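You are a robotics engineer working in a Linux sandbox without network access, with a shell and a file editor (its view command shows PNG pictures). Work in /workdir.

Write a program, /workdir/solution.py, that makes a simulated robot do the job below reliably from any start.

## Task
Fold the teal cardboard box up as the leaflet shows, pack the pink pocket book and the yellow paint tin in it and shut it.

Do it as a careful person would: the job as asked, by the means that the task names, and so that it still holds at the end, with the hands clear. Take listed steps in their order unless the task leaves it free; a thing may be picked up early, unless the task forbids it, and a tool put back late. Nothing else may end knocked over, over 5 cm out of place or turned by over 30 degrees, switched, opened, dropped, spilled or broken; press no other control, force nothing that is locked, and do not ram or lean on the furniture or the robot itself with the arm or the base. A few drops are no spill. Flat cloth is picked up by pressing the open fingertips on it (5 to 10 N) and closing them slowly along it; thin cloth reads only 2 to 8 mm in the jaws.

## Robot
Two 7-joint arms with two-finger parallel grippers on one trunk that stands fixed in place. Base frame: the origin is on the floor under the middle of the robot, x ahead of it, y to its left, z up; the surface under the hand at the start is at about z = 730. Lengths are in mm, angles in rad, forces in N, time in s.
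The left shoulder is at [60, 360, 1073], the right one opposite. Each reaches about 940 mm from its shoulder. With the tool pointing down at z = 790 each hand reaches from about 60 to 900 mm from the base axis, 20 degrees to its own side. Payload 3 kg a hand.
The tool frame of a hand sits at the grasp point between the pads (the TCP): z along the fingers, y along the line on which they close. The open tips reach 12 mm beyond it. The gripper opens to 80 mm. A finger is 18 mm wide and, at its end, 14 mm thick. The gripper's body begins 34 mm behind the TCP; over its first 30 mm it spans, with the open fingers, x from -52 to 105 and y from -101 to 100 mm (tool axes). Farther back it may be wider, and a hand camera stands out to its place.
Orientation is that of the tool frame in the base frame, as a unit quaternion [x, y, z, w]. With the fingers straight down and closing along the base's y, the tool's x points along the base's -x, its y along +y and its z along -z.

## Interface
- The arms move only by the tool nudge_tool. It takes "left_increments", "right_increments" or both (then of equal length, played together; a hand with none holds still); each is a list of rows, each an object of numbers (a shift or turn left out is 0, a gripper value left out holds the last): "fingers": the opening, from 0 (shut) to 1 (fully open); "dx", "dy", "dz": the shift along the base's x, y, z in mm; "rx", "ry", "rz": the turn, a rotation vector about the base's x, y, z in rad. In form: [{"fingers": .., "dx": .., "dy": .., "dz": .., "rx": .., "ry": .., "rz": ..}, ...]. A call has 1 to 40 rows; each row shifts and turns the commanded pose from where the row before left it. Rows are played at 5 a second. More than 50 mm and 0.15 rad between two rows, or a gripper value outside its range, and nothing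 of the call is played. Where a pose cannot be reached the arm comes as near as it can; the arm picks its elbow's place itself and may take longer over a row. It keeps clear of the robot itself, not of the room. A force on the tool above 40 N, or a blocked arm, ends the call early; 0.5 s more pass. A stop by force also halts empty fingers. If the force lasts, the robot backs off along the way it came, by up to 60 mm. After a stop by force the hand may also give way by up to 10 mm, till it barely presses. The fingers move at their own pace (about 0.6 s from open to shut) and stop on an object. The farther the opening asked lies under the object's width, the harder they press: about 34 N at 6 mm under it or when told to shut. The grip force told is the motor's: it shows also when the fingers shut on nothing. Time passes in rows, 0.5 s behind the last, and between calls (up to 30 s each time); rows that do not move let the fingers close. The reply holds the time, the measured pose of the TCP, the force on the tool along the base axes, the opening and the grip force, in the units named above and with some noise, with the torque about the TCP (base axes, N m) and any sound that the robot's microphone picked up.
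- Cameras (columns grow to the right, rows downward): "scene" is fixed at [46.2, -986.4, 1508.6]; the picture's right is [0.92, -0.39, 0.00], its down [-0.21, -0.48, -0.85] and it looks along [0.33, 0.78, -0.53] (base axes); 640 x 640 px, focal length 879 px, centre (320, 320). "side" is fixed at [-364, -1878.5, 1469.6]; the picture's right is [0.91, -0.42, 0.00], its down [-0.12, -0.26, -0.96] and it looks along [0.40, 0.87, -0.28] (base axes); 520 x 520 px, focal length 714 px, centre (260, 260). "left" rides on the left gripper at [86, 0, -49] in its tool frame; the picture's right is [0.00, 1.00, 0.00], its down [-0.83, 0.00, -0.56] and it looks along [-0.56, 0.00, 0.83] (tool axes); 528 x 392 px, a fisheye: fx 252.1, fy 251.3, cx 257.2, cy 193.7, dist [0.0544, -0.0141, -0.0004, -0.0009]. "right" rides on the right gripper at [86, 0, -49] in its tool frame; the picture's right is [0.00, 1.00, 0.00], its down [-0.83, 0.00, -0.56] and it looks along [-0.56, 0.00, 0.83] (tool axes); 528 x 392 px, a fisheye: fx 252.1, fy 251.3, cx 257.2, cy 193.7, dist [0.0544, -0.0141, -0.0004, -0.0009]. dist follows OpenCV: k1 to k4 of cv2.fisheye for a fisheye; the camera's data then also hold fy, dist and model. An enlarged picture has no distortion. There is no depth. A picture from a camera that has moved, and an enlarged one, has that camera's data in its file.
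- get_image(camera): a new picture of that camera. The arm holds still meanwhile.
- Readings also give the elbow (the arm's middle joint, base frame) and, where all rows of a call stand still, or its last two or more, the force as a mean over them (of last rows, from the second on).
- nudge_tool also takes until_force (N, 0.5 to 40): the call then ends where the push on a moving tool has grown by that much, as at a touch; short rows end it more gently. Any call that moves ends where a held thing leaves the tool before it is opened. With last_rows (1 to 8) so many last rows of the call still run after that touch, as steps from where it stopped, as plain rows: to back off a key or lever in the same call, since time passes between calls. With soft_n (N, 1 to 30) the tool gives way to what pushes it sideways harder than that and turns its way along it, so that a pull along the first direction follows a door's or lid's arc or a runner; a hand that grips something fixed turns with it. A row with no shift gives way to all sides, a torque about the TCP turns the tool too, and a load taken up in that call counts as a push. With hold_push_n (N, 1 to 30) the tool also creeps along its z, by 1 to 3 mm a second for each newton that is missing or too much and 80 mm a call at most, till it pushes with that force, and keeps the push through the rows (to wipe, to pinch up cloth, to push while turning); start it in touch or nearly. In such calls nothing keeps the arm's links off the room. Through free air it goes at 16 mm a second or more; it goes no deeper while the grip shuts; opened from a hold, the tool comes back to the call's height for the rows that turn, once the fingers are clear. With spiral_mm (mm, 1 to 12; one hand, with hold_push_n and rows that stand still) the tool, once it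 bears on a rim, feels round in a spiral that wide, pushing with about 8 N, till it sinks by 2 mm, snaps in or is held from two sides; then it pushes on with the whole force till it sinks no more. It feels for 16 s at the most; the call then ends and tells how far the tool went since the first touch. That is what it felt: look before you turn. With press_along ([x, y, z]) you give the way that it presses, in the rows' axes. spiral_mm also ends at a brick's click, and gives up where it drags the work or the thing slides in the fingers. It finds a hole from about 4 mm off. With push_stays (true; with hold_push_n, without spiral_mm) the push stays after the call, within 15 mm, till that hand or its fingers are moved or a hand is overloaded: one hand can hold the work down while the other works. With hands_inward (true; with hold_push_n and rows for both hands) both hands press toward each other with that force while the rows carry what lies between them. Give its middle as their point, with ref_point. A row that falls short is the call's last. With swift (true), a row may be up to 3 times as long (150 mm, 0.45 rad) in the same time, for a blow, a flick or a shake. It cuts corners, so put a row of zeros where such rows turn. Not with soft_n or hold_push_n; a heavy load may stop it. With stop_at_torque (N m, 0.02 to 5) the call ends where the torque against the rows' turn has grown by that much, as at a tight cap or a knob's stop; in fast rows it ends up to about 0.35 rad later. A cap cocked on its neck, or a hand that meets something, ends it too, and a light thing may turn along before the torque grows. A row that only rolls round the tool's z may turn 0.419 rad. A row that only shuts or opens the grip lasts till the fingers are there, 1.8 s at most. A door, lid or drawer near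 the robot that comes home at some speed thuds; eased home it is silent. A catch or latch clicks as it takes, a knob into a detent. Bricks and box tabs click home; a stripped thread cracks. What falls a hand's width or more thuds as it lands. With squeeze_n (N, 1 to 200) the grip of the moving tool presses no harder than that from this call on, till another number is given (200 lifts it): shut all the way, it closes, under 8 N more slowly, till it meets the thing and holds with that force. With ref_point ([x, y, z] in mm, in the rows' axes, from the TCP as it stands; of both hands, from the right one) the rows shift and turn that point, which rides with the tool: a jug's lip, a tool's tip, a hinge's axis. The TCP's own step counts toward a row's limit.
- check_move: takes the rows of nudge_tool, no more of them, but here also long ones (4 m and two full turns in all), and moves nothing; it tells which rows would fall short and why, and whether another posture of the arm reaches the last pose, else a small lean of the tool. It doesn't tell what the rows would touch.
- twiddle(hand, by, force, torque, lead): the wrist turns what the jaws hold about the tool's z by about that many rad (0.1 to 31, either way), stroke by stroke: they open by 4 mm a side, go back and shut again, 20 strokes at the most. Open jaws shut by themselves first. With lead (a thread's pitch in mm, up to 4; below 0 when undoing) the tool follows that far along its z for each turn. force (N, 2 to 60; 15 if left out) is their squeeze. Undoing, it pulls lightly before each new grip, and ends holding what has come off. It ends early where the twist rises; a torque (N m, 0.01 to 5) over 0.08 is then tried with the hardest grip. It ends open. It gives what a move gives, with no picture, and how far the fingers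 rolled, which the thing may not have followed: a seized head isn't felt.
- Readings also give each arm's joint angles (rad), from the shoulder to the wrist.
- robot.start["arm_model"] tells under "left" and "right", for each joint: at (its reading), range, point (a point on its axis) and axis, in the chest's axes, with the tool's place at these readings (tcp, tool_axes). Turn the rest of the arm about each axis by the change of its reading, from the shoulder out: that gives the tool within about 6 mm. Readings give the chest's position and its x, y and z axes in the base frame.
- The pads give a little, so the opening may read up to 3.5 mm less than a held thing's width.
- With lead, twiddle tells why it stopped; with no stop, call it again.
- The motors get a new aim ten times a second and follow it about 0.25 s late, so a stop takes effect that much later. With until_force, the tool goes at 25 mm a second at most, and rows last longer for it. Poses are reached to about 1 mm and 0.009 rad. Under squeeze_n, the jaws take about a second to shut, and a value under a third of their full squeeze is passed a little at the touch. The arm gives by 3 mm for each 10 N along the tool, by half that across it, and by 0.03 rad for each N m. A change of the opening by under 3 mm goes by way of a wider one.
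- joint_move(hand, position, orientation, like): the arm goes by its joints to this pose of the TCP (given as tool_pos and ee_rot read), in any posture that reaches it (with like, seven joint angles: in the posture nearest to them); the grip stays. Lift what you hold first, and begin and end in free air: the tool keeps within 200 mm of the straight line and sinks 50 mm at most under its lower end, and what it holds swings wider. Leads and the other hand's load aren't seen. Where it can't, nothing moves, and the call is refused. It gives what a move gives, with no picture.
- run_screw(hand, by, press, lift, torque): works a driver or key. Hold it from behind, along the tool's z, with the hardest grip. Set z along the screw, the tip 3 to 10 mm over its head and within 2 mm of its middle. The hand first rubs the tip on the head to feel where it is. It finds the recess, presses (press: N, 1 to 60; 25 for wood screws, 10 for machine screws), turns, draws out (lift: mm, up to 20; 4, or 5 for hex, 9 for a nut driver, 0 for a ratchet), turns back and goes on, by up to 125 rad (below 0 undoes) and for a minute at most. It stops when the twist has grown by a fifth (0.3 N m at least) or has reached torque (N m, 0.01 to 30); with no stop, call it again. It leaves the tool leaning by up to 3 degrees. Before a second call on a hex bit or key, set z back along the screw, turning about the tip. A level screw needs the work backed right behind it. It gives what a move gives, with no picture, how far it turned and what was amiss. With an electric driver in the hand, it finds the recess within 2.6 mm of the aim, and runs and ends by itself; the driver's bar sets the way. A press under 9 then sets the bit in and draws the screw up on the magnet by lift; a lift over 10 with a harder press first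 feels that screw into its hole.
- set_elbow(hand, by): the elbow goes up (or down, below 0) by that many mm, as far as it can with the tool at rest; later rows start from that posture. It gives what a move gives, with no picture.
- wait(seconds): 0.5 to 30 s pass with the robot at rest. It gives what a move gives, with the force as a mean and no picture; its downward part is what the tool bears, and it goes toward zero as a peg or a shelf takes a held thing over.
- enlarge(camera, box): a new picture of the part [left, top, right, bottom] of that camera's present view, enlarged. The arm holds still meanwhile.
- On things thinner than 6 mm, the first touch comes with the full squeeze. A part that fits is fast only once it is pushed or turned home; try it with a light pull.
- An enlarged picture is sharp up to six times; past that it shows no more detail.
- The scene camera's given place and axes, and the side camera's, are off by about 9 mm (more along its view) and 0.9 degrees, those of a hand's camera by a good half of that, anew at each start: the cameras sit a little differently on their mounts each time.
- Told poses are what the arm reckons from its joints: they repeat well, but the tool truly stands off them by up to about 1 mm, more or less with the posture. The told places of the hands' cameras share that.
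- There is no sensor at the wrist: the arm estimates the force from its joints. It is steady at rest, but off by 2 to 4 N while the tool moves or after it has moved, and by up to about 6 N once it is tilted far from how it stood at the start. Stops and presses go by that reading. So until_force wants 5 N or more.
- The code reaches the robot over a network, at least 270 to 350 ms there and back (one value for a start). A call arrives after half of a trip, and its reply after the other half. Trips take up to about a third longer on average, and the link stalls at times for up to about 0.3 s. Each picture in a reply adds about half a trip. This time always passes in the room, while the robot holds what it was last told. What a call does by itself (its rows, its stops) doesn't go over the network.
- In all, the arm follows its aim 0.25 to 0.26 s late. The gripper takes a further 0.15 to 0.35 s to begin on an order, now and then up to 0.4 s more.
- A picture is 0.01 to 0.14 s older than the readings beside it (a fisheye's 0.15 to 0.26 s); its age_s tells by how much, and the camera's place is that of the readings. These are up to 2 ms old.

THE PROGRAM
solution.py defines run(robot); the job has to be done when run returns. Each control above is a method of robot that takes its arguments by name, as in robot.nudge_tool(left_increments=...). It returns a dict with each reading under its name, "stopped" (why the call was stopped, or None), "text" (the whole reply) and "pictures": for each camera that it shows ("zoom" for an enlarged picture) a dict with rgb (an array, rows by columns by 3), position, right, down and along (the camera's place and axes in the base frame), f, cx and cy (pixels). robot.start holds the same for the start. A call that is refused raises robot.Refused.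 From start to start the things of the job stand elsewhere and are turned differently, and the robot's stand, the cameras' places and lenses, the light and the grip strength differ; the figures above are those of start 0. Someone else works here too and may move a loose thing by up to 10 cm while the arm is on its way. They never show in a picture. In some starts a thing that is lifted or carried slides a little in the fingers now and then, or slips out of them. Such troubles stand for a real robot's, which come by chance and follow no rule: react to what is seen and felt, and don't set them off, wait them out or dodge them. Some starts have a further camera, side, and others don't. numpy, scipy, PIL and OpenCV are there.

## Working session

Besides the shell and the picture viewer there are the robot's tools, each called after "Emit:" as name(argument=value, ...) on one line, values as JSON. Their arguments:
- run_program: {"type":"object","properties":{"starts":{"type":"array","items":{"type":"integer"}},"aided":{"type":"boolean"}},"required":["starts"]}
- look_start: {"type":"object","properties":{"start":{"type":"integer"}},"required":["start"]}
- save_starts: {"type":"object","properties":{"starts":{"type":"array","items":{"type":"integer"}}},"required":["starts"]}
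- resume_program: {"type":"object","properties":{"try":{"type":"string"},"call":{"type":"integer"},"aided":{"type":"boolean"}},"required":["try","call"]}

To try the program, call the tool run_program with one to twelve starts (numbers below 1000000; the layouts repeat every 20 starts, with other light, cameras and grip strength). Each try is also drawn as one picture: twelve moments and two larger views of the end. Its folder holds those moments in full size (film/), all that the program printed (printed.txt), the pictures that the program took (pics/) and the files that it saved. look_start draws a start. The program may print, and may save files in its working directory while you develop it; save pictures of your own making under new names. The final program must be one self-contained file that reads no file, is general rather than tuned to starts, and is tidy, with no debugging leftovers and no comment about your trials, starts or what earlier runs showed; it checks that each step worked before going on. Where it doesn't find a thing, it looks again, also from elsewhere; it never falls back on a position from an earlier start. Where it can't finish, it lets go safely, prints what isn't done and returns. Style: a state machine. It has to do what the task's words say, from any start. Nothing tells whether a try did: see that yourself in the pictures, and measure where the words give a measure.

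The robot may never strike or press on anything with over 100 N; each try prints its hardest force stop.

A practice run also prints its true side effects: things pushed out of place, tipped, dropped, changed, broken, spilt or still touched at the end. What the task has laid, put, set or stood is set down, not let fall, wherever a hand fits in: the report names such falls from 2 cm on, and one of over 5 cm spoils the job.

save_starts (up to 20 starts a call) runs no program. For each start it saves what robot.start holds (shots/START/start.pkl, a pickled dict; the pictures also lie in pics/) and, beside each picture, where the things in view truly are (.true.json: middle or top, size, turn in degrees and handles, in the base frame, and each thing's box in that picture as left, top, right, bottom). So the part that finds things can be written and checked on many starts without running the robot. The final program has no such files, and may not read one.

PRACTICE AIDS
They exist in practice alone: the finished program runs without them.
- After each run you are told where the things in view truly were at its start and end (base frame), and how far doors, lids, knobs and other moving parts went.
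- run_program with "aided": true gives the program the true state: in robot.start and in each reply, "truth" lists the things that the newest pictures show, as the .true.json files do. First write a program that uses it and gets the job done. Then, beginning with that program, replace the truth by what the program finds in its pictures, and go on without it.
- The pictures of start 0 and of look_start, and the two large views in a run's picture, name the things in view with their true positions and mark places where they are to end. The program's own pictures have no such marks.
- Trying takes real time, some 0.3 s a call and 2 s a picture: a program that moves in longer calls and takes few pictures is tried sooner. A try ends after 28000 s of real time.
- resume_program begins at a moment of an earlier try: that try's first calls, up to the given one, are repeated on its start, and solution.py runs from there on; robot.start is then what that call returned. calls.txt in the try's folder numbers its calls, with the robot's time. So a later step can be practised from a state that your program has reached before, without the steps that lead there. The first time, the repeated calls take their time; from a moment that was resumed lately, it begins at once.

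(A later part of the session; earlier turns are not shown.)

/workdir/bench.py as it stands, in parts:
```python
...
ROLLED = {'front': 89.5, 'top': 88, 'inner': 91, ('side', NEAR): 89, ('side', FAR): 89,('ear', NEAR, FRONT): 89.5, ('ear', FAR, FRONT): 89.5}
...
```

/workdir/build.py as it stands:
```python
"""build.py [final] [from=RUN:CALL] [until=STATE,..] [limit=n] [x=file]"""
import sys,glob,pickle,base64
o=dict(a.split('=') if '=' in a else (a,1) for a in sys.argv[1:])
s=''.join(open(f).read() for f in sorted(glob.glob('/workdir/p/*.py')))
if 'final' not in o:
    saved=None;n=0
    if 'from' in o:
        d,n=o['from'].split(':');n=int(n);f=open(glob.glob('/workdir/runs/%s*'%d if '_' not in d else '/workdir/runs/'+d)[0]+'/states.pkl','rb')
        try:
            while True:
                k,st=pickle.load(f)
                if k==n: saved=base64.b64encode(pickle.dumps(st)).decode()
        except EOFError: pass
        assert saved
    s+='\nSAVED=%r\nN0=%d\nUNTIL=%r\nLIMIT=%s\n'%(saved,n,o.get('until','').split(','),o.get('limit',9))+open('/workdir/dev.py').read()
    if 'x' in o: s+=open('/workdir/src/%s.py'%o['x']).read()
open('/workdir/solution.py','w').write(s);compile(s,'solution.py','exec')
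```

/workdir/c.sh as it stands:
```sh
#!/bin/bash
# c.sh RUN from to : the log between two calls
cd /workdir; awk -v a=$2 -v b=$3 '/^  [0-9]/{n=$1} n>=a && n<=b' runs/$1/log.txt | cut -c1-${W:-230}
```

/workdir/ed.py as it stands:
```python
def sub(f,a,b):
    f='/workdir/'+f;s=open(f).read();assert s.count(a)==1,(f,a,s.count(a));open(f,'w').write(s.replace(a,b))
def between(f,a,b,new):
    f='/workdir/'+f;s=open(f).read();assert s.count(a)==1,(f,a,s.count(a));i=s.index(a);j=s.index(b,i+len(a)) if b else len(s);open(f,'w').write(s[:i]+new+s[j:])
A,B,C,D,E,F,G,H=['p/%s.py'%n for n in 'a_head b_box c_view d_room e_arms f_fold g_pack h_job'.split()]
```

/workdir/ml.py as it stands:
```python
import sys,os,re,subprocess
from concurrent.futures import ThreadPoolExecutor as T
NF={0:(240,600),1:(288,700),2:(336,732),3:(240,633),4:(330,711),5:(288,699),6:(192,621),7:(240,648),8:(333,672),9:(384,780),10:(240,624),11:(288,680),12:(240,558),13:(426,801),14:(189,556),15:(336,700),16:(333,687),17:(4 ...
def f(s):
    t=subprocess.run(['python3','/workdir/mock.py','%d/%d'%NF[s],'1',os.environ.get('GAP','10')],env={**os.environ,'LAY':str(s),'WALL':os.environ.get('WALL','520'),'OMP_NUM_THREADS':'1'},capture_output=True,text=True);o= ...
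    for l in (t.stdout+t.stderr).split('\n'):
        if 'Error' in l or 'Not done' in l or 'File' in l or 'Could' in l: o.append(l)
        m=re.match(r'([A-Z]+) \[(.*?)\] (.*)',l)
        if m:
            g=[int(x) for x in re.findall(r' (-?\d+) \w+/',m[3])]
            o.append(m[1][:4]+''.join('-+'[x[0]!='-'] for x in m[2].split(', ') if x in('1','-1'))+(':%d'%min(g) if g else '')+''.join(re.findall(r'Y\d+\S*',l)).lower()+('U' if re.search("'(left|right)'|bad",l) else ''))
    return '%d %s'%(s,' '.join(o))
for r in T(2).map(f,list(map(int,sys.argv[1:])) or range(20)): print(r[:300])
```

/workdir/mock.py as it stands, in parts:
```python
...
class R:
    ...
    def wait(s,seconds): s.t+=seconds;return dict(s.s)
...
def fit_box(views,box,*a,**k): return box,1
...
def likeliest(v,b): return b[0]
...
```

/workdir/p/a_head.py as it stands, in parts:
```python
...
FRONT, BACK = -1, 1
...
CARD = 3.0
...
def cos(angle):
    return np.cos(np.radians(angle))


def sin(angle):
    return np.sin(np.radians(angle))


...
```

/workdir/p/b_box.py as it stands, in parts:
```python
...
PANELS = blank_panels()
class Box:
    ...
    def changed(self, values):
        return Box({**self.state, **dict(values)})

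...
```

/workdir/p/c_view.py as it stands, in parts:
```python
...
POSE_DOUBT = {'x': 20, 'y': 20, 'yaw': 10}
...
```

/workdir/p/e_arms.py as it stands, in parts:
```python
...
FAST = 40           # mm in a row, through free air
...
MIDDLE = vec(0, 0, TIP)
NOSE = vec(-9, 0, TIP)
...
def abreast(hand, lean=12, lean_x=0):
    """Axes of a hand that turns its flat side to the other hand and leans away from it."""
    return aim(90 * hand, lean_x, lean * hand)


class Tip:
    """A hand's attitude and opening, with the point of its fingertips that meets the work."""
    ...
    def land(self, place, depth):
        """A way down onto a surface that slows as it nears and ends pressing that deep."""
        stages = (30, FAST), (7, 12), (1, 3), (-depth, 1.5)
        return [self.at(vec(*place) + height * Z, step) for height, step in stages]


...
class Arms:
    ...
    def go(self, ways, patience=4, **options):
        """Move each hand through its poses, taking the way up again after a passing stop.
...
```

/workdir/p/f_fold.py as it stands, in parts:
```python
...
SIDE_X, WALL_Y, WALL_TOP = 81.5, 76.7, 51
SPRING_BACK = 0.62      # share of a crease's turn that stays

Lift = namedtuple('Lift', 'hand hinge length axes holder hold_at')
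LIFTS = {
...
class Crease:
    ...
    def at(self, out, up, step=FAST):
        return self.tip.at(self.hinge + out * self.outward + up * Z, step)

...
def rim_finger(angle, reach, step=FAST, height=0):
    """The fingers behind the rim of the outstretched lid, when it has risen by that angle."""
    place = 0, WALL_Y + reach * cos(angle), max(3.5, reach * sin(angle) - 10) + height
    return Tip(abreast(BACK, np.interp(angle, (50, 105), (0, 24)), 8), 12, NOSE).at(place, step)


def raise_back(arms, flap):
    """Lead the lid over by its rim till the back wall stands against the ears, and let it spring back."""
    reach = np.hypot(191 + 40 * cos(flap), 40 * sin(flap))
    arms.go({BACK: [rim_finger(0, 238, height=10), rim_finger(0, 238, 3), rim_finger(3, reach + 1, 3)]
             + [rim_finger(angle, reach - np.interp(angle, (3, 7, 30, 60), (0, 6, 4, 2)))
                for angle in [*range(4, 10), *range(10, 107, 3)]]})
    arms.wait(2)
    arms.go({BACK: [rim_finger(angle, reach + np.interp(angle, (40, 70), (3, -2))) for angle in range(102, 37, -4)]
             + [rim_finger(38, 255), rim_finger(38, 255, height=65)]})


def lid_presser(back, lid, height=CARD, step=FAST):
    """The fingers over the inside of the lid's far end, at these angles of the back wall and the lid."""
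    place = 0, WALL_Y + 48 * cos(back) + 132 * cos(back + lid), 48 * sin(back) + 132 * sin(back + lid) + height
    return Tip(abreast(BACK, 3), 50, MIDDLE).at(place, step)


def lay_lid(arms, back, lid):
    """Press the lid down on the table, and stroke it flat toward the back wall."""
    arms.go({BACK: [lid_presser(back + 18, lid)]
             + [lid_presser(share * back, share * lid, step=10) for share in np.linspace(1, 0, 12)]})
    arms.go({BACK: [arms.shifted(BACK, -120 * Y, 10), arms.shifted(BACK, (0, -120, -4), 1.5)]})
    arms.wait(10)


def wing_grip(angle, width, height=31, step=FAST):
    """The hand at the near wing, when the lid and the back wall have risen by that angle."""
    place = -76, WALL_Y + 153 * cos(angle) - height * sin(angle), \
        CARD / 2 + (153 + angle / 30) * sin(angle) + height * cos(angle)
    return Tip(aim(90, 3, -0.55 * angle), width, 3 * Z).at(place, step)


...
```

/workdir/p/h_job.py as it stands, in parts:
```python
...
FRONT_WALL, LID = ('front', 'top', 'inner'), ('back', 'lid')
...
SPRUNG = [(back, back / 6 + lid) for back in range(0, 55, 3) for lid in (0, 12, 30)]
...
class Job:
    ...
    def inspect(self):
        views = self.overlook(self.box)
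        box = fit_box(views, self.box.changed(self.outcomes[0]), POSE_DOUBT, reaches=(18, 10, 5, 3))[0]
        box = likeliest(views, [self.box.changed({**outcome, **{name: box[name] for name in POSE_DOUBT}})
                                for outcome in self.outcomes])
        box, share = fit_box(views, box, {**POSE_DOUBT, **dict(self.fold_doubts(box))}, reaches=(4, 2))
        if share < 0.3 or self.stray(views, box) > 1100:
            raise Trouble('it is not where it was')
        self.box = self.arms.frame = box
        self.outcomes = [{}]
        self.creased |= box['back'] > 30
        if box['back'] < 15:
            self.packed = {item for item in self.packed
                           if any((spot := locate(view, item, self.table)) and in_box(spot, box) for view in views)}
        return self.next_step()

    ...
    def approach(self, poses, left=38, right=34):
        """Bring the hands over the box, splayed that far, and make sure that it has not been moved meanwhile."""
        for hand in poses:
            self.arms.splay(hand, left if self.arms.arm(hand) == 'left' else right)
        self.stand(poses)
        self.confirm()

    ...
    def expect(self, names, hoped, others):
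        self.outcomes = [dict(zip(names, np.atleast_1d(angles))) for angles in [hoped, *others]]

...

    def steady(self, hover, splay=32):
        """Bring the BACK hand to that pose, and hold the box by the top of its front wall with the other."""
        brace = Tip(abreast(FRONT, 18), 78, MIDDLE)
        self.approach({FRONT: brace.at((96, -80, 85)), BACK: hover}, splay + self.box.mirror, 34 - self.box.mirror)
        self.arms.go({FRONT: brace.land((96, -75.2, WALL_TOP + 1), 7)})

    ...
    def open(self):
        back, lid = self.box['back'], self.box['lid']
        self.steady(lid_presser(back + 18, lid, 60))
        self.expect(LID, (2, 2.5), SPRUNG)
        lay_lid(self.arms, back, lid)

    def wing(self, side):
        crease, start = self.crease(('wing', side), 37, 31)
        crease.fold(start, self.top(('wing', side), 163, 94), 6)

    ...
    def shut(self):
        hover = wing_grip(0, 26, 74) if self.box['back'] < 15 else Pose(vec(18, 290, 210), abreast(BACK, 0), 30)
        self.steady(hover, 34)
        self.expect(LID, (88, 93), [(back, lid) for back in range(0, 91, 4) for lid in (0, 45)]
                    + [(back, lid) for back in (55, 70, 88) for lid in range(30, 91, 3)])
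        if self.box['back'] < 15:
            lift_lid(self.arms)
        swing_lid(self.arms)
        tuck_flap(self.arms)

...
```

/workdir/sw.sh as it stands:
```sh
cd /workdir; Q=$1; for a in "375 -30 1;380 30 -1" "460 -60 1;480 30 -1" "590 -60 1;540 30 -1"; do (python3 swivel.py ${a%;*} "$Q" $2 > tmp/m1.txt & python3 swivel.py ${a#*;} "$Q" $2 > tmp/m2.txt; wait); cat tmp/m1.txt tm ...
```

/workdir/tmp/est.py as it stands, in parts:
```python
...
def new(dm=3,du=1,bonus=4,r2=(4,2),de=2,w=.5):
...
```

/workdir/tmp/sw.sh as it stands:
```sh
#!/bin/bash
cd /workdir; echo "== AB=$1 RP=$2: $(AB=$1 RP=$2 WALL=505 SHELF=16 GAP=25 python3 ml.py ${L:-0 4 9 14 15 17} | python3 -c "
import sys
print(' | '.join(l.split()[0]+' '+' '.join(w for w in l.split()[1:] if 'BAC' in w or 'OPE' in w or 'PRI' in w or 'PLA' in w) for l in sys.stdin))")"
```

Emit:
run_program(starts=[94,95], aided=true)

```text
start 94: the program ran to its end; ended at 1030 s after 425 calls; force stops 0; side effects: none; picture: runs/088_start94/film.png
truly, at the start (base frame, mm): teal cardboard box middle [379.0, -26.0, 731.0], turned 4.0 degrees; pink pocket book middle [283.0, 337.0, 740.0], turned 177.0 degrees; teal cardboard box inside top [379.0, -24.0, 733.0], turned 4.0 degrees; yellow paint tin middle [506.0, 461.0, 739.0], turned 80.0 degrees; box leaflet middle [657.0, 141.0, 863.0], turned -76.0 degrees; teal cardboard box right side middle [485.0, -19.0, 731.0], turned to -0.0 degrees (shut 90.0, open 0.0); teal cardboard box right back ear middle [478.0, 81.0, 731.0], turned to 0.0 degrees (shut 90.0, open 0.0); teal cardboard box right front ear middle [491.0, -121.0, 731.0], turned to -0.0 degrees (shut 90.0, open 0.0); teal cardboard box right lid wing middle [462.0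, 179.0, 731.0], turned to 0.0 degrees (shut 90.0, open 0.0); teal cardboard box back wall middle [373.0, 75.0, 731.0], turned to -0.0 degrees (shut 90.0, open 0.0); teal cardboard box front wall middle [386.0, -126.0, 731.0], turned to -0.0 degrees (shut 90.0, open 0.0); teal cardboard box lid middle [367.0, 170.0, 731.0], turned to 0.0 degrees (shut 90.0, open 0.0); teal cardboard box lid flap middle [361.0, 261.0, 731.0], turned to 0.0 degrees (shut 90.0, open 0.0); teal cardboard box wall top middle [387.0, -153.0, 731.0], turned to -0.0 degrees (shut 90.0, open 0.0); teal cardboard box inner wall middle [389.0, -180.0, 731.0], turned to 0.0 degrees (shut 90.0, open 0.0); teal cardboard box left side middle [274.0, -32.0, 731.0], turned to -0.0 degrees (shut 90.0, open 0.0)
truly, at the end (base frame, mm): teal cardboard box middle [356.0, -55.0, 731.0], turned 0.0 degrees; pink pocket book middle [357.0, -83.0, 743.0], turned -179.0 degrees; teal cardboard box inside top [356.0, -53.0, 733.0], turned 0.0 degrees; yellow paint tin middle [357.0, -8.0, 742.0], turned 0.0 degrees; teal cardboard box right front ear middle [409.0, -128.0, 756.0], turned to 89.6 degrees (shut 90.0, open 0.0); box leaflet middle [657.0, 141.0, 863.0], turned -76.0 degrees; teal cardboard box wall top middle [357.0, -129.0, 780.0], turned to 87.3 degrees (shut 90.0, open 0.0); teal cardboard box right lid wing middle [432.0, -50.0, 760.0], turned to 93.3 degrees (shut 90.0, open 0.0); teal cardboard box right side middle [438.0, -55.0, 756.0], turned to 89.5 degrees (shut 90.0, open 0.0); teal cardboard box lid flap middle [357.0, -120.0, 757.0], turned to 86.1 degrees (shut 90.0, open 0.0); teal cardboard box front wall middle [357.0, -132.0, 756.0], turned to 89.4 degrees (shut 90.0,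 open 0.0); teal cardboard box inner wall middle [357.0, -125.0, 756.0], turned to 91.8 degrees (shut 90.0, open 0.0); teal cardboard box lid middle [356.0, -48.0, 778.0], turned to 93.6 degrees (shut 90.0, open 0.0); teal cardboard box right back ear middle [411.0, 19.0, 756.0], turned to 89.4 degrees (shut 90.0, open 0.0); teal cardboard box back wall middle [356.0, 23.0, 756.0], turned to 87.4 degrees (shut 90.0, open 0.0); teal cardboard box left front ear middle [304.0, -129.0, 756.0], turned to 89.6 degrees (shut 90.0, open 0.0)
truly, parts that move: teal cardboard box right side turns from 90 (shut) to 0 (open) degrees: -0 at the start, -0 to 144.5 on the way, 89.5 at the end; teal cardboard box right back ear turns from 90 (shut) to 0 (open) degrees: 0 at the start, -18.7 to 90 on the way, 89.4 at the end; teal cardboard box right front ear turns from 90 (shut) to 0 (open) degrees: -0 at the start, -18.4 to 92.4 on the way, 89.6 at the end; teal cardboard box right lid wing turns from 90 (shut) to 0 (open) degrees: 0 at the start, 0 to 158.1 on the way, 93.3 at the end; teal cardboard box back wall turns from 90 (shut) to 0 (open) degrees: -0 at the start, -0.5 to 90.5 on the way, 87.4 at the end; teal cardboard box front wall turns from 90 (shut) to 0 (open) degrees: -0 at the start, -0.1 to 90.6 on the way, 89.4 at the end; teal cardboard box lid turns from 90 (shut) to 0 (open) degrees: 0 at the start, -0.1 to 93.6 on the way, 93.6 at the end; teal cardboard box lid flap turns from 90 (shut) to 0 (open) degrees: 0 at the start, 0 to 132.5 on the way, 86.1 at the end

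start 95: the program ran to its end; ended at 911 s after 360 calls; force stops 1, the hardest at 40 N; side effects: none; picture: runs/088_start95/film.png
truly, at the start (base frame, mm): teal cardboard box middle [454.0, 91.0, 731.0], turned -168.0 degrees; pink pocket book middle [503.0, 390.0, 740.0], turned -37.0 degrees; teal cardboard box inside top [455.0, 89.0, 733.0], turned -168.0 degrees; yellow paint tin middle [690.0, 389.0, 739.0], turned -134.0 degrees; box leaflet middle [850.0, -8.0, 863.0], turned -107.0 degrees; teal cardboard box left back ear middle [579.0, 16.0, 731.0], turned to 0.0 degrees (shut 90.0, open 0.0); teal cardboard box left lid wing middle [590.0, -83.0, 731.0], turned to 0.0 degrees (shut 90.0, open 0.0); teal cardboard box left side middle [557.0, 114.0, 731.0], turned to -0.0 degrees (shut 90.0, open 0.0); teal cardboard box back wall middle [476.0, -8.0, 731.0], turned to -0.0 degrees (shut 90.0, open 0.0); teal cardboard box lid middle [496.0, -101.0, 731.0], turned to 0.0 degrees (shut 90.0, open 0.0); teal cardboard box left front ear middle [535.0, 214.0, 731.0], turned to -0.0 degrees (shut 90.0, open 0.0); teal cardboard box lid flap middle [516.0, -190.0, 731.0], turned to 0.0 degrees (shut 90.0, open 0.0); teal cardboard box inner wall middle [421.0, 242.0, 731.0], turned to 0.0 degrees (shut 90.0, open 0.0); teal cardboard box front wall middle [433.0, 189.0, 731.0], turned to -0.0 degrees (shut 90.0, open 0.0); teal cardboard box wall top middle [427.0, 216.0, 731.0], turned to -0.0 degrees (shut 90.0, open 0.0); teal cardboard box right back ear middle [373.0, -30.0, 731.0], turned to 0.0 degrees (shut 90.0, open 0.0)
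truly, at the end (base frame, mm): teal cardboard box middle [485.0, 54.0, 731.0], turned 180.0 degrees; pink pocket book middle [484.0, 84.0, 743.0], turned 0.0 degrees; teal cardboard box inside top [485.0, 53.0, 733.0], turned 180.0 degrees; yellow paint tin middle [486.0, 10.0, 742.0], turned 180.0 degrees; teal cardboard box wall top middle [485.0, 128.0, 780.0], turned to 88.3 degrees (shut 90.0, open 0.0); teal cardboard box front wall middle [485.0, 131.0, 756.0], turned to 89.4 degrees (shut 90.0, open 0.0); teal cardboard box inner wall middle [485.0, 124.0, 756.0], turned to 90.8 degrees (shut 90.0, open 0.0); teal cardboard box lid flap middle [485.0, 119.0, 756.0], turned to 85.7 degrees (shut 90.0, open 0.0); teal cardboard box left front ear middle [538.0, 127.0, 756.0], turned to 89.6 degrees (shut 90.0, open 0.0); teal cardboard box lid middle [485.0, 47.0, 778.0], turned to 94.0 degrees (shut 90.0, open 0.0); teal cardboard box right front ear middle [433.0, 128.0, 756.0], turned to 89.6 degrees (shut 90.0, open 0.0); teal cardboard box left lid wing middle [560.0, 49.0, 759.0], turned to 94.5 degrees (shut 90.0, open 0.0); teal cardboard box left side middle [566.0, 54.0, 756.0], turned to 89.5 degrees (shut 90.0, open 0.0); teal cardboard box right lid wing middle [408.0, 50.0, 759.0], turned to 91.9 degrees (shut 90.0, open 0.0); teal cardboard box back wall middle [484.0, -23.0, 756.0], turned to 87.5 degrees (shut 90.0, open 0.0); teal cardboard box right side middle [403.0, 55.0, 756.0], turned to 89.5 degrees (shut 90.0, open 0.0)
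truly, parts that move: teal cardboard box left back ear turns from 90 (shut) to 0 (open) degrees: 0 at the start, -18.8 to 90.1 on the way, 89.4 at the end; teal cardboard box left lid wing turns from 90 (shut) to 0 (open) degrees: 0 at the start, 0 to 160.7 on the way, 94.5 at the end; teal cardboard box left side turns from 90 (shut) to 0 (open) degrees: -0 at the start, -0 to 144.5 on the way, 89.5 at the end; teal cardboard box back wall turns from 90 (shut) to 0 (open) degrees: -0 at the start, -1 to 90.5 on the way, 87.5 at the end; teal cardboard box lid turns from 90 (shut) to 0 (open) degrees: 0 at the start, -0.1 to 94 on the way, 94 at the end; teal cardboard box left front ear turns from 90 (shut) to 0 (open) degrees: -0 at the start, -18.4 to 90.3 on the way, 89.6 at the end; teal cardboard box lid flap turns from 90 (shut) to 0 (open) degrees: 0 at the start, 0 to 131.5 on the way, 85.7 at the end; teal cardboard box inner wall turns from 90 (shut) to 0 (open) degrees: 0 at the start, 0 to 108.6 on the way, 90.8 at the end
```

```bash
cd /workdir && ./s.sh 088 150; python3 mg.py 088
```

```text
#### 088_start94 425 1029.5:>fr90 176LATCH 185PLACE0154>y-143 196PRISE>fl22 210PLACE054>y-50 221BACK>ba41,li6 235OPEN>ba2 248PLACE-154>y-145 260WING->96 277PLACE+154>x329,y-154 288WING+>94 305PLACE0154>x359 316FLAP>fl53(-23.4) 327FLAP>fl79 339PLACE054>y-50 351FINDbook(-75,387,-4) 355SLIDEbook 360FINDbook(25,355,-3) 363CARRYbook{touch} 374FINDbook(-0,-32,0) 377FINDtin(153,509,81) 379SLIDEtin 383FINDtin(122,456,80) 386CARRYtin{touch} 396FINDtin(0,43,-0)>wN98(+4.0) 402SHUT>ba90,li93,fl79(-6.9),eNb85(-4.5),wN98(+6.4) !! The box is folded, packed and shut.
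#### 088_start95 360 911.1:>fr90 161LATCH 170PLACE0154>x486,y146 181PRISE>fl21 194PLACE054>x477,y52 206BACK>ba36,li12 219OPEN{40N}>ba2,li4 233PLACE-154>x483,y152 245WING->94,x478 262WING+>95 277FLAP>fl77 290PLACE054>x483,y52 301FINDbook(17,-337,-36) 305CARRYbook{touch} 316FINDbook(0,-33,1) 319FINDtin(204,-338,46) 321CARRYtin{touch} 331FINDtin(0,42,1) 337SHUT>ba88,li90,fl78(-7.4) !! The box is folded, packed and shut.
088 94 L 189 SUR:w21 PLA:g21 SID:g24 ROL:g12s22 BAC:s23 WIN-:g35w79s44 WIN+:g35w77s46 FLA:g15 FIN:g24 SLI:w29 SHU:s21
088 95 R 336 SID:g23 ROL:g10 BAC:g26 WIN-:g68w79s100 WIN+:g36w77s100 FLA:g18 SHU:w22
```

```bash
cd /workdir && W=250 ./c.sh 088_start95 206 233 | grep -v "  fit"; echo; W=250 ./c.sh 088_start94 312 327; python3 - <<'EOF'
from PIL import Image
fs=['runs/088_start94/pics/326_right.png','runs/088_start94/pics/327_left.png','runs/088_start95/pics/218_right.png','runs/088_start95/pics/219_left.png']
W=Image.new('RGB',(1056,784))
for i,f in enumerate(fs): W.paste(Image.open(f),((i%2)*528,(i//2)*392))
W.save('tmp/a.png')
EOF
```

```text
  207 f[95 -84 96] e[-0.8 0.1 -0.3] F[-1 -2 0] w80 b[2 325 76] e[0.2 1.3 0.2] F[1 0 1] w12 | ya=180
  210 f[95 -79 62] e[-1.2 0.5 5.3] F[-3 -1 16] w80 | z=1
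  211 f[96 -79 62] e[-0.4 0.1 5.5] F[-2 0 15] w80 b[1 121 225] e[-0.7 1.5 0.6] F[0 3 1] w12 | ya=-180 li=30 fl=26 ti=1 z=2
  212 f[96 -79 62] e[-0.3 0.4 5.5] F[-2 -1 14] w80 b[0 28 216] e[-0.6 1. 0.7] F[1 1 2] w12 | ba=79 fl=25 eFb=89 ti=0 z=1
  213 f[96 -78 62] e[-0.3 0.6 5.6] F[-2 -2 13] w80 | z=0
  214 f[96 -79 62] e[-0.3 0.4 5.6] F[-2 -2 14] w80 b[1 287 224] e[-0.7 0.3 -0.2] F[0 1 -1] w12 | ba=35 li=13 fl=21 eFb=87 z=1
== 214 t=512 INSPECT 
  215 b[572 131 80] e[-1.2 0. -0.4] F[2 0 -1] w80 | z=0
  216 b[489 150 209] e[-0.8 0.3 -1.2] F[0 0 1] w80 |
  217 f[490 -150 210] e[-0.5 -0.4 0.2] F[0 -1 0] w80 b[489 150 209] e[-1. -0.1 -0.7] F[-1 -1 1] w80 |
   seen fr=89.5 to=88.0 in=91.0 ba=35.5 li=12.2 fl=20.0 sN=89.0 eNf=89.5 eNb=85.9(+1.6) sF=89.0 eFf=89.5 eFb=86.6 x=477.8 y=51.7(-1.3) ya=-180.0 elb 324.0 -321.0
== 219 t=517 OPEN 
  220 JM left [0. -0. 0.4 2.5 0. 0.7 -1.1] dq 0.25 t522 |
  221 JM right [-0.6 -0. 1.1 2.5 0. 0.7 -1.1] dq 0.92 t525 |
  222 f[96 -84 97] e[0.3 -0.5 0.1] F[-2 -2 0] w80 b[0 160 231] e[0.3 -0.3 0.2] F[0 1 0] w50 |
  225 f[97 -79 62] e[0.5 0.2 5.9] F[-3 -2 15] w80 | z=1
  226 f[97 -79 62] e[0.6 -0.3 5.9] F[-3 1 10] w80 b[0 257 16] e[-0. -0.5 0.6] F[-1 2 4] w50 | ba=-1.0 li=0.7
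  227 b[0 184 16] e[-0. 46.9 4.8] F[1 0 1] w50 | x=478 y=56 ba=-0.0 ## stopped in row 9 (right hand): the force on the tool passed its limit at 40 N (the readings are from after the stop); the commanded pose is now the measured one
  228 f[97 -79 63] e[1.4 -0.3 6. ] F[1 -5 14] w79 b[0 138 15] e[0.1 0.4 4.1] F[-2 6 14] w50 | z=0
  229 f[97 -79 63] e[1.4 -0.3 6. ] F[1 -6 14] w79 b[0 138 15] e[0.1 0.3 4.1] F[-2 6 14] w50 |
== 229 t=554 INSPECT 
  230 f[478 -86 79] e[-0.2 -0.5 -0.6] F[-1 0 0] w50 b[574 130 80] e[-0.3 -0.8 -0.4] F[1 0 -1] w80 | ba=2.6 li=3.5
  231 f[490 -150 210] e[-0.1 0.1 -0.5] F[-1 0 1] w80 b[489 150 210] e[-0.7 -0.4 -0.2] F[-2 0 -1] w80 |
   seen fr=89.5 to=88.0 in=91.0 ba=2.4 li=3.6 fl=20.5 sN=89.0 eNf=89.5 eNb=85.9 sF=89.0 eFf=89.5 eFb=86.6 x=477.8 y=53.8(-1.3) ya=-179.9 elb 324.0 -323.0
== 233 t=558 PLACE [-1, 154]

  312 f[32 43 15] e[-0.7 1.4 4.2] F[-7 -3 14] w5 b[33 232 16] e[-1.4 0.5 3.6] F[-8 0 16] w5 | x=358
== 312 t=728 INSPECT 
  313 f[360 -111 79] e[0.6 1.4 -0.6] F[1 1 -1] w6 b[361 79 80] e[-0.1 1. 0. ] F[-1 0 0] w5 | ba=2.0 li=2.7
  314 f[491 -148 170] e[0.7 1.8 0. ] F[0 1 0] w80 b[490 150 170] e[0.1 0.3 -0.1] F[-2 -1 2] w80 |
    fit 3 share 0.63 moved 5.9 (0.2s)
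    fit 10 share 0.79 moved 6.2 (0.1s)
   seen fr=89.5 to=88.0 in=91.0 ba=2.4 li=1.9 fl=23.0(+2.6) sN=89.0 eNf=89.5 eNb=85.0 wN=97.2(+3.1) sF=89.0 eFf=89.5 eFb=86.9 wF=93.2 x=358.9 y=-153.2(+1.2) ya=-0.2 elb 324.0 -350.0
== 316 t=734 FLAP 
  317 f[-10 145 84] e[-0.3 1.1 -0.2] F[0 0 -1] w40 b[23 328 76] e[0.4 -0.2 0.2] F[-1 0 2] w5 |
    fit 3 share 0.40 moved 2.0 (0.1s)
  320 f[-10 146 16] e[3.5 2.4 11.7] F[0 -5 32] w40 | ti=4 z=8
  321 f[-10 146 16] e[3.5 2.5 11.7] F[0 -4 32] w40 b[24 265 36] e[0.8 0.7 0.4] F[-2 3 2] w5 | fl=131
  322 f[-10 146 16] e[3.4 2.5 11.7] F[0 -4 32] w40 |
  323 f[-10 146 16] e[3.4 2.6 11.7] F[1 -3 31] w40 b[23 316 65] e[0.1 0.8 -0.3] F[-1 -1 0] w5 | fl=77
== 323 t=758 INSPECT 
  324 f[346 -8 80] e[-0.4 1.9 -0.1] F[0 -1 -1] w40 b[384 162 80] e[1. 0.9 -0.5] F[-2 0 1] w5 | x=357 ba=3.8 ti=0 z=0
  325 f[490 -148 170] e[0.1 1.5 0.2] F[0 0 -2] w80 b[490 61 169] e[-0.1 0.7 -1.1] F[-1 0 1] w80 |
    fit 3 share 0.58 moved 5.2 (0.2s)
    fit 10 share 0.64 moved 5.1 (0.1s)
   seen fr=89.5 to=88.0 in=91.0 ba=3.4 li=2.4 fl=53.3(-23.4) sN=89.0 eNf=89.5 eNb=84.8 wN=96.5(+2.4) sF=89.0 eFf=89.5 eFb=86.7 wF=93.1 x=357.1 y=-153.6(+0.8) ya=0.3(+0.7) elb 327.0 -355.0
== 327 t=764 FLAP Traceback (most recent call last):
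  File "<stdin>", line 4, in <module>
    fp = builtins.open(filename, "rb")
FileNotFoundError: [Errno 2] No such file or directory: 'runs/088_start94/pics/326_right.png'
```

View /workdir/tmp/a.png

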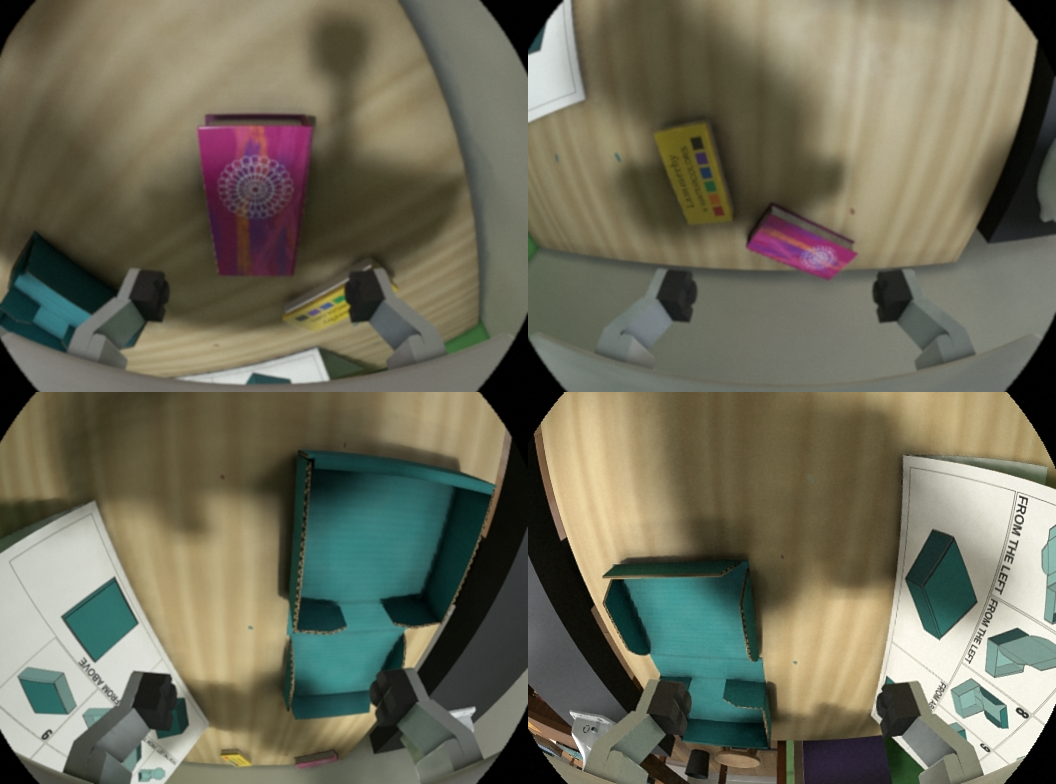

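```bash
cd /workdir && cat bench.py; ls runs/088_start94/pics | grep -E "^32.*png"; ls runs/088_start95/pics | grep -E "^2[12].*png"; python3 - <<'EOF'
from PIL import Image
import glob
fs=[glob.glob(f)[0] for f in ['runs/088_start94/pics/327_*.png','runs/088_start94/pics/328_*.png','runs/088_start95/pics/219_*.png','runs/088_start95/pics/220_*.png']]
W=Image.new('RGB',(1056,784))
for i,f in enumerate(fs): W.paste(Image.open(f),((i%2)*528,(i//2)*392))
W.save('tmp/c1.png')
EOF
```

```text
"""bench.py variant... : inspections of recorded runs, estimated offline"""
import os;os.environ['OMP_NUM_THREADS']=os.environ['OPENBLAS_NUM_THREADS']='1'
from off import *
from multiprocessing import Pool
cv2.setNumThreads(1)
ROLLED = {'front': 89.5, 'top': 88, 'inner': 91, ('side', NEAR): 89, ('side', FAR): 89,('ear', NEAR, FRONT): 89.5, ('ear', FAR, FRONT): 89.5}
def short(n): return n[:2] if isinstance(n,str) else n[0][0]+''.join('NF'[(n[1]+1)//2])+(''.join('fb'[(n[2]+1)//2]) if len(n)>2 else '')
exec(open('/workdir/tmp/est.py').read())
def cases(run):
    V,S=runviews(run);ends=[s[0] for s in S[1:]]+[9999]
    for (n,(step,J,A)),e in zip(S,ends):
        if step[2][0][1]!='INSPECT': continue
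        ks=[k for k in V if n<k<=e]
        if len(ks)==2: yield n,[V[k]() for k in ks],Box(J['box'][1]),J['outcomes']
def one(a):
    run,name=a;f=eval(name);o=[];last=None;lastv=None
    for n,vs,box,outs in cases(run):
        if last: box=last.changed({k:box[k] for k in POSE_DOUBT})
        moved={k for x in outs for k in x}
        def err(b,vs): T=truebox(vs[1].T);return {k:wrap(b[k]-T[k]) for k in T if k not in('top','inner') and (b['back']<15 or k in('back','lid','x','y','yaw'))}
        b,share=f(vs,box,outs);o.append((run[-2:],n,0,err(b,vs),moved,share))
        if lastv and moved: b2,share=f(lastv,box,outs);o.append((run[-2:],n,1,err(b2,lastv),moved,share))
        last,lastv=b,vs
    return o
if __name__=='__main__':
    runs=sorted(os.path.basename(d) for d in glob.glob('/workdir/runs/'+os.environ.get('R','08[13]*')))
    for name in sys.argv[1:]:
        with Pool(int(os.environ.get('J',4))) as p: R=sum(p.map(one,[(r,name) for r in runs]),[])
        print('##',name,len(R),'min share %.2f'%min(r[5] for r in R))
        for k in(0,1):
            E={}
            for r in R:
                if r[2]==k:
                    for n,e in r[3].items(): E.setdefault(n,[]).append((abs(e),e,r[0],r[1]))
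            if k==0: print(' ',*['%s %.1f/%+.0f'%(short(n),np.sqrt(np.mean([x[0]**2 for x in v])),max(v)[1]) for n,v in E.items()])
            bad=[(short(n),x) for n,v in E.items() for x in v if x[0]>(9 if k==0 else 14)]
            print('  undone' if k else '  done','bad',dict(Counter(n for n,x in bad)),*['%s:%s/%d%+.0f'%(n,x[2],x[3],x[1]) for n,x in sorted(bad,key=lambda b:-b[1][0])[:5]])
322_right.png
323_left.png
327_right.png
328_left.png
210_right.png
217_right.png
218_left.png
221_left.png
222_right.pngTraceback (most recent call last):
  File "<stdin>", line 3, in <module>
IndexError: list index out of range
```

View /workdir/tmp/c1.png

```text
The path /workdir/tmp/c1.png does not exist. Please provide a valid path.
```

```bash
cd /workdir && cat off.py | head -40; python3 - <<'EOF'
from PIL import Image
import glob
fs=[glob.glob(f)[0] for f in ['runs/088_start94/pics/327_*.png','runs/088_start94/pics/328_*.png','runs/088_start95/pics/217_*.png','runs/088_start95/pics/218_*.png']]
W=Image.new('RGB',(1056,784))
for i,f in enumerate(fs): W.paste(Image.open(f),((i%2)*528,(i//2)*392))
W.save('tmp/c1.png')
EOF
```

```text
"""offline helpers"""
import pickle,glob,time,sys,os
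sys.path.insert(0,"/workdir")
from PIL import Image
for f in('a_head','b_box','c_view','d_room'): exec(compile(open('/workdir/p/%s.py'%f).read(),f,'exec'))
np.set_printoptions(precision=2,suppress=True,linewidth=200)
Pose=namedtuple('Pose','place axes width')
def mkview(h,pic,r,mount=np.zeros(6)):
    return View(h,pic,Pose(vec(*r[h+'_tool_pos']),Rotation.from_quat(r[h+'_ee_rot']).as_matrix(),r[h+'_width']),mount)
def truebox(T):
    T={k.replace('teal cardboard box','').strip() or 'box':v for k,v in T.items()}
    b=T['box'];M={'left side':(-81.5,0),'right side':(81.5,0),'front wall':(0,-76.6),'back wall':(0,76.7)}
    if abs(T.get('back wall',{}).get('now',9))<2:
        M['lid']=(0,124.6)
        if abs(T.get('lid',{}).get('now',9))<2: M['lid flap']=(0,267.6)
    if abs(T.get('front wall',{}).get('now',9))<1: M['wall top']=(0,-124.6);M['inner wall']=(0,-131.3)
    a=np.array([0j]+[complex(*M[k]) for k in M if k in T]);q=np.array([complex(*b['centre'][:2])]+[complex(*T[k]['pivot'][:2]) for k in M if k in T])
    e=np.sum((q-q.mean())*np.conj(a-a.mean()))+3000*np.exp(1j*np.radians(b['yaw']));e/=abs(e);o=q.mean()-e*a.mean()
    st={'x':o.real,'y':o.imag,'yaw':np.degrees(np.angle(e))};m=1 if e.real>0 else -1
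    N={'front wall':'front','wall top':'top','inner wall':'inner','back wall':'back','lid':'lid','lid flap':'flap'}
    for w,s in(('left',-m),('right',m)): N.update({w+' side':('side',s),w+' front ear':('ear',s,-1),w+' back ear':('ear',s,1),w+' lid wing':('wing',s)})
    for k,n in N.items():
        if k in T: st[n]=T[k]['now']
    return st
def draw(views,box,outs,name='tmp/a.png',cols=3,k=1.2):
    ims=[]
    for v,o in zip(views,outs):
        im=cv2.resize(np.clip(v.picture['rgb']*1.4,0,255).astype('u1'),None,fx=k,fy=k,interpolation=cv2.INTER_CUBIC)
        e=o.errors(box.frames())
        for t,n,x in zip(o.targets,o.normals,e):
            a=(t+.5)*k-.5;cv2.line(im,tuple((a*16).astype(int)),tuple(((a+n*x*10)*16).astype(int)),(255,0,0) if abs(x)>1.2 else (255,255,0),1,cv2.LINE_AA,4)
        ims.append(im)
    while len(ims)%cols: ims.append(ims[0]*0)
    Image.fromarray(np.vstack([np.hstack(ims[i:i+cols]) for i in range(0,len(ims),cols)])).save('/workdir/'+name)
import json,kin
def runviews(run):
    """call number -> view, and the states"""
    d='/workdir/runs/'+run;V={};r={};T={};S=[]
    f=open(d+'/states.pkl','rb')
    try:
```

View /workdir/tmp/c1.png

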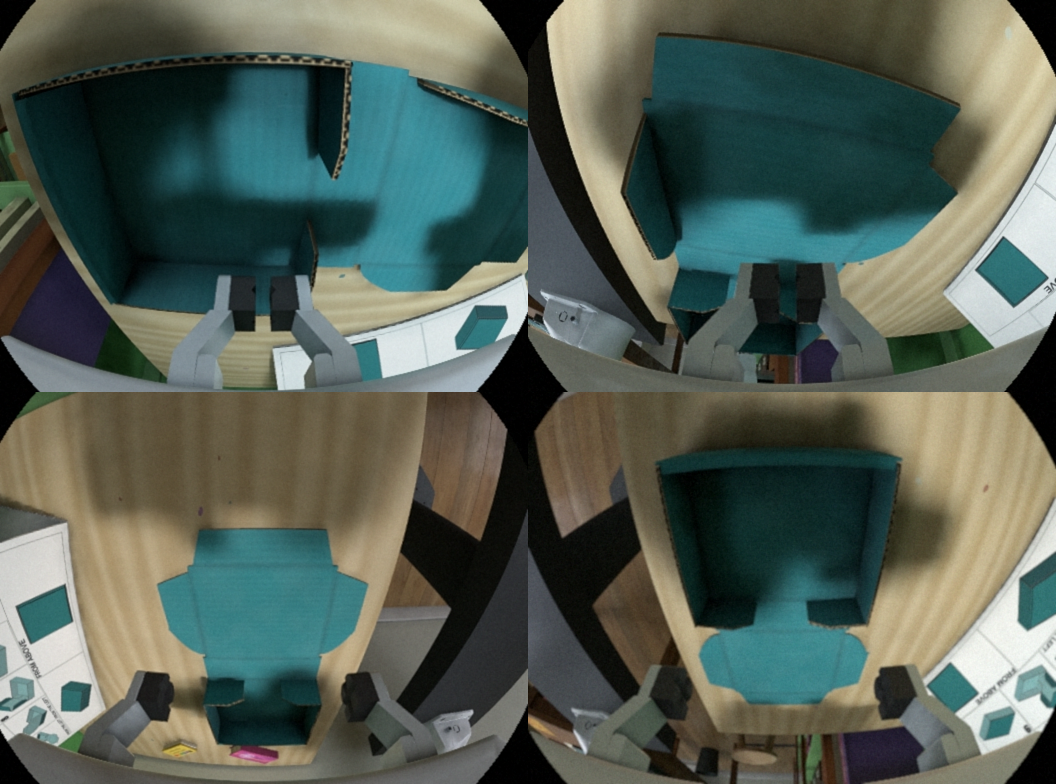

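```bash
cd /workdir && cat > tmp/est.py <<'EOF'
def doubts(box,outs):
    for name, panel in PANELS.items():
        if box['front'] > 80 and name in ROLLED: continue
        if any(name in o for o in outs): yield name,3
        elif name[0]=='ear' and box[panel.parent]>60 and box[name]<30: yield name,2
        elif box[name]: yield name,1
def mk(extra):
    def f(views,old,outs):
        lie={**POSE_DOUBT,**({} if 'back' in outs[0] or not old['back'] else extra)}
        box=fit_box(views,old.changed(outs[0]),lie,reaches=(18,10,5,3))[0]
        box=likeliest(views,[old.changed({**o,**{n:box[n] for n in lie}}) for o in outs])
        return fit_box(views,box,{**POSE_DOUBT,**dict(doubts(box,outs))},reaches=(4,2))
    return f
EOF
time R=088* J=2 python3 bench.py "mk({})" "mk({'back':2})" "mk({'back':1,'lid':1})"; nproc
```

```text
## mk({}) 90 min share 0.48
  x 1.2/+7 y 2.2/-15 ya 0.3/-1 fr 0.1/+0 ba 0.6/+3 li 0.7/-4 fl 3.4/-23 sN 2.2/+7 eNf 0.5/-2 eNb 1.1/+2 wN 1.3/+4 sF 0.3/-1 eFf 0.5/-2 eFb 1.8/+7 wF 0.3/-1
  done bad {'y': 1, 'fl': 1} fl:94/323-23 y:95/20-15
  undone bad {'y': 1, 'li': 1} li:95/229+18 y:95/35-15
## mk({'back':2}) 90 min share 0.48
  x 1.2/+7 y 2.2/-15 ya 0.3/-1 fr 0.1/+0 ba 0.6/+3 li 0.7/-4 fl 0.8/+2 sN 2.2/+7 eNf 0.5/-2 eNb 1.1/+2 wN 1.5/+4 sF 0.3/-1 eFf 0.5/-2 eFb 1.8/+7 wF 0.3/-1
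  done bad {'y': 1} y:95/20-15
  undone bad {'y': 1, 'li': 1} li:95/229+18 y:95/35-15
## mk({'back':1,'lid':1}) 90 min share 0.48
  x 1.2/+7 y 2.2/-15 ya 0.3/-1 fr 0.1/+0 ba 0.6/+3 li 0.8/-4 fl 0.8/+2 sN 2.2/+7 eNf 0.5/-2 eNb 1.1/+2 wN 1.4/+4 sF 0.3/-1 eFf 0.5/-2 eFb 1.8/+7 wF 0.3/-1
  done bad {'y': 1} y:95/20-15
  undone bad {'y': 1, 'li': 1} li:95/229+18 y:95/35-15
2
real	2m45.041s
user	5m19.505s
sys	0m0.295s
```

```bash
cd /workdir && ./s.sh 088_start95 | cut -c1-200; python3 - <<'EOF'
from ed import *
between(H,"        box = fit_box(views, self.box.changed(self.outcomes[0]), POSE_DOUBT","        box, share = fit_box(views, box, {**POSE_DOUBT, **dict","""        hoped = self.box.changed(self.outcomes[0])
        doubt = {**POSE_DOUBT, 'back': 2} if self.creased and hoped['back'] < 15 else POSE_DOUBT
        box = fit_box(views, hoped, doubt, reaches=(18, 10, 5, 3))[0]
        box = likeliest(views, [self.box.changed({**{name: box[name] for name in doubt}, **outcome})
                                for outcome in self.outcomes])
""")
between(H,"    def steady(self","    def wing(self, side)",'''    def steady(self, hover, x=0, splay=32):
        """Bring the BACK hand to that pose, and hold the box by the top of its front wall with the other."""
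        brace = Tip(abreast(FRONT, 18), 78, MIDDLE)
        self.approach({FRONT: brace.at((x, -80, 85)), BACK: hover}, splay + self.box.mirror, 34 - self.box.mirror)
        self.arms.go({FRONT: brace.land((x, -75.2, WALL_TOP + 1), 7)})

    def back(self):
        self.steady(rim_finger(0, 238, height=60))
        self.expect(LID, (42, 7), SPRUNG)
        raise_back(self.arms, self.box['flap'])

    def open(self):
        back, lid = self.box['back'], self.box['lid']
        self.steady(lid_presser(back + 18, lid, 60))
        self.expect(LID, (2.5, 3), SPRUNG)
        lay_lid(self.arms, back, lid)

''')
sub(H,"self.steady(hover, 34)","self.steady(hover, 96, 34)")
sub(F,"np.interp(angle, (50, 105), (0, 24)), 8), 12, NOSE)","np.interp(angle, (60, 105), (0, 10)), 8), 12, NOSE)")
sub(F,"np.interp(angle, (3, 7, 30, 60), (0, 6, 4, 2))","np.interp(angle, (3, 7, 30, 85), (0, 6, 3.5, -2.5))")
sub(F,"range(10, 107, 3)","range(10, 110, 3)")
sub(F,"rim_finger(angle, reach + np.interp(angle, (40, 70), (3, -2))) for angle in range(102, 37, -4)","rim_finger(angle, reach + 2.5) for angle in range(106, 37, -4)")
between(F,"def lid_presser","def wing_grip",'''def lid_presser(back, lid, height=CARD, step=FAST):
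    """The fingers over the inside of the lid's far end, at these angles of the back wall and the lid."""
    return PRESSER.at((0, WALL_Y + 48 * cos(back) + 132 * cos(back + lid),
                       48 * sin(back) + 132 * sin(back + lid) + height), step)


def lay_lid(arms, back, lid):
    """Press the lid down on the table, first at its far end and then by the back wall."""
    arms.go({BACK: [lid_presser(back + 18, lid)]
             + [lid_presser(share * back, share * lid, 8, 10) for share in np.linspace(1, 0, 12)]
             + [lid_presser(0, 0, 45, 10)] + PRESSER.land((0, 137, CARD), 4)})
    arms.wait(10)


''')
sub(F,"SPRING_BACK = 0.62      # share of a crease's turn that stays\n","SPRING_BACK = 0.62      # share of a crease's turn that stays\nPRESSER = Tip(abreast(BACK, 3), 50, MIDDLE)\n")
EOF
L="0 1 2 3 4 5 6 7 8 9 10 11 12 13 14 15 16 17 18 19" tmp/sw.sh 54 0; python3 build.py from=088_start95:206 until=PLACE
```

```text
#### 088_start95 360 911.1: 0SURVEY>x454,y91,ya-168 12PLACE->x485,y29,ya-179 24SIDE->sN45 39SIDE+ !! Could not fold a side wall up: the finger slid off its edge 51SIDE+>sF78 66SIDE->sN86 79SIDE+>sF86,
== AB=54 RP=0: 0 BACK:-11 | 1 BACKy507 | 2 BACK:20 | 3 PLAC-y0[15,fore,c2] BACK:-3y0[2,cam,c1] | 4  | 5 BACKy507 | 6 BACK:-13 | 7 BACK:13 | 8 BACKy509 | 9  | 10 BACK:9 | 11 BACKy507 | 12 BACK:-12 | 13  | 14 BACK:-15 | 15 BACK:18 | 16 BACKy506 | 17  | 18 BACK:-4 | 19 
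```

Emit:
resume_program(try="088_start95", call=206, aided=true)

```text
start 95: the program ran to its end; ended at 560 s after 26 calls; force stops 0; side effects: none; picture: runs/089_start95/film.png
truly, at the start (base frame, mm): teal cardboard box middle [454.0, 91.0, 731.0], turned -168.0 degrees; pink pocket book middle [503.0, 390.0, 740.0], turned -37.0 degrees; teal cardboard box inside top [455.0, 89.0, 733.0], turned -168.0 degrees; yellow paint tin middle [690.0, 389.0, 739.0], turned -134.0 degrees; box leaflet middle [850.0, -8.0, 863.0], turned -107.0 degrees; teal cardboard box left back ear middle [579.0, 16.0, 731.0], turned to 0.0 degrees (shut 90.0, open 0.0); teal cardboard box left lid wing middle [590.0, -83.0, 731.0], turned to 0.0 degrees (shut 90.0, open 0.0); teal cardboard box left side middle [557.0, 114.0, 731.0], turned to -0.0 degrees (shut 90.0, open 0.0); teal cardboard box back wall middle [476.0, -8.0, 731.0], turned to -0.0 degrees (shut 90.0, open 0.0); teal cardboard box lid middle [496.0, -101.0, 731.0], turned to 0.0 degrees (shut 90.0, open 0.0); teal cardboard box left front ear middle [535.0, 214.0, 731.0], turned to -0.0 degrees (shut 90.0, open 0.0); teal cardboard box lid flap middle [516.0, -190.0, 731.0], turned to 0.0 degrees (shut 90.0, open 0.0); teal cardboard box inner wall middle [421.0, 242.0, 731.0], turned to 0.0 degrees (shut 90.0, open 0.0); teal cardboard box front wall middle [433.0, 189.0, 731.0], turned to -0.0 degrees (shut 90.0, open 0.0); teal cardboard box wall top middle [427.0, 216.0, 731.0], turned to -0.0 degrees (shut 90.0, open 0.0); teal cardboard box right back ear middle [373.0, -30.0, 731.0], turned to 0.0 degrees (shut 90.0, open 0.0)
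truly, at the end (base frame, mm): teal cardboard box middle [478.0, 53.0, 731.0], turned -180.0 degrees; pink pocket book middle [503.0, 390.0, 740.0], turned -37.0 degrees; teal cardboard box inside top [478.0, 52.0, 733.0], turned -180.0 degrees; yellow paint tin middle [690.0, 389.0, 739.0], turned -134.0 degrees; teal cardboard box wall top middle [478.0, 127.0, 780.0], turned to 88.4 degrees (shut 90.0, open 0.0); teal cardboard box front wall middle [478.0, 130.0, 756.0], turned to 89.4 degrees (shut 90.0, open 0.0); teal cardboard box inner wall middle [478.0, 123.0, 756.0], turned to 90.7 degrees (shut 90.0, open 0.0); teal cardboard box left front ear middle [531.0, 127.0, 756.0], turned to 89.6 degrees (shut 90.0, open 0.0); teal cardboard box right front ear middle [425.0, 127.0, 756.0], turned to 89.6 degrees (shut 90.0, open 0.0); teal cardboard box lid middle [478.0, -142.0, 741.0], turned to 3.5 degrees (shut 90.0, open 0.0); teal cardboard box lid flap middle [478.0, -231.0, 757.0], turned to 20.4 degrees (shut 90.0, open 0.0); teal cardboard box left lid wing middle [573.0, -145.0, 741.0], turned to 0.2 degrees (shut 90.0, open 0.0); teal cardboard box left side middle [560.0, 54.0, 756.0], turned to 89.1 degrees (shut 90.0, open 0.0); teal cardboard box right lid wing middle [383.0, -145.0, 741.0], turned to 0.4 degrees (shut 90.0, open 0.0); teal cardboard box right side middle [396.0, 53.0, 756.0], turned to 89.1 degrees (shut 90.0, open 0.0); teal cardboard box left back ear middle [533.0, -21.0, 756.0], turned to 86.6 degrees (shut 90.0, open 0.0)
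truly, parts that move: teal cardboard box left back ear turns from 90 (shut) to 0 (open) degrees: 0 at the start, -18.8 to 86.6 on the way, 86.6 at the end; teal cardboard box left lid wing turns from 90 (shut) to 0 (open) degrees: 0 at the start, 0 to 0.2 on the way, 0.2 at the end; teal cardboard box left side turns from 90 (shut) to 0 (open) degrees: -0 at the start, -0 to 144.5 on the way, 89.1 at the end; teal cardboard box back wall turns from 90 (shut) to 0 (open) degrees: -0 at the start, -0.2 to 83 on the way, 2.3 at the end; teal cardboard box lid turns from 90 (shut) to 0 (open) degrees: 0 at the start, -0.1 to 29.3 on the way, 3.5 at the end; teal cardboard box left front ear turns from 90 (shut) to 0 (open) degrees: -0 at the start, -18.4 to 90.3 on the way, 89.6 at the end; teal cardboard box lid flap turns from 90 (shut) to 0 (open) degrees: 0 at the start, 0 to 46.7 on the way, 20.4 at the end; teal cardboard box inner wall turns from 90 (shut) to 0 (open) degrees: 0 at the start, 0 to 108.6 on the way, 90.7 at the end
```

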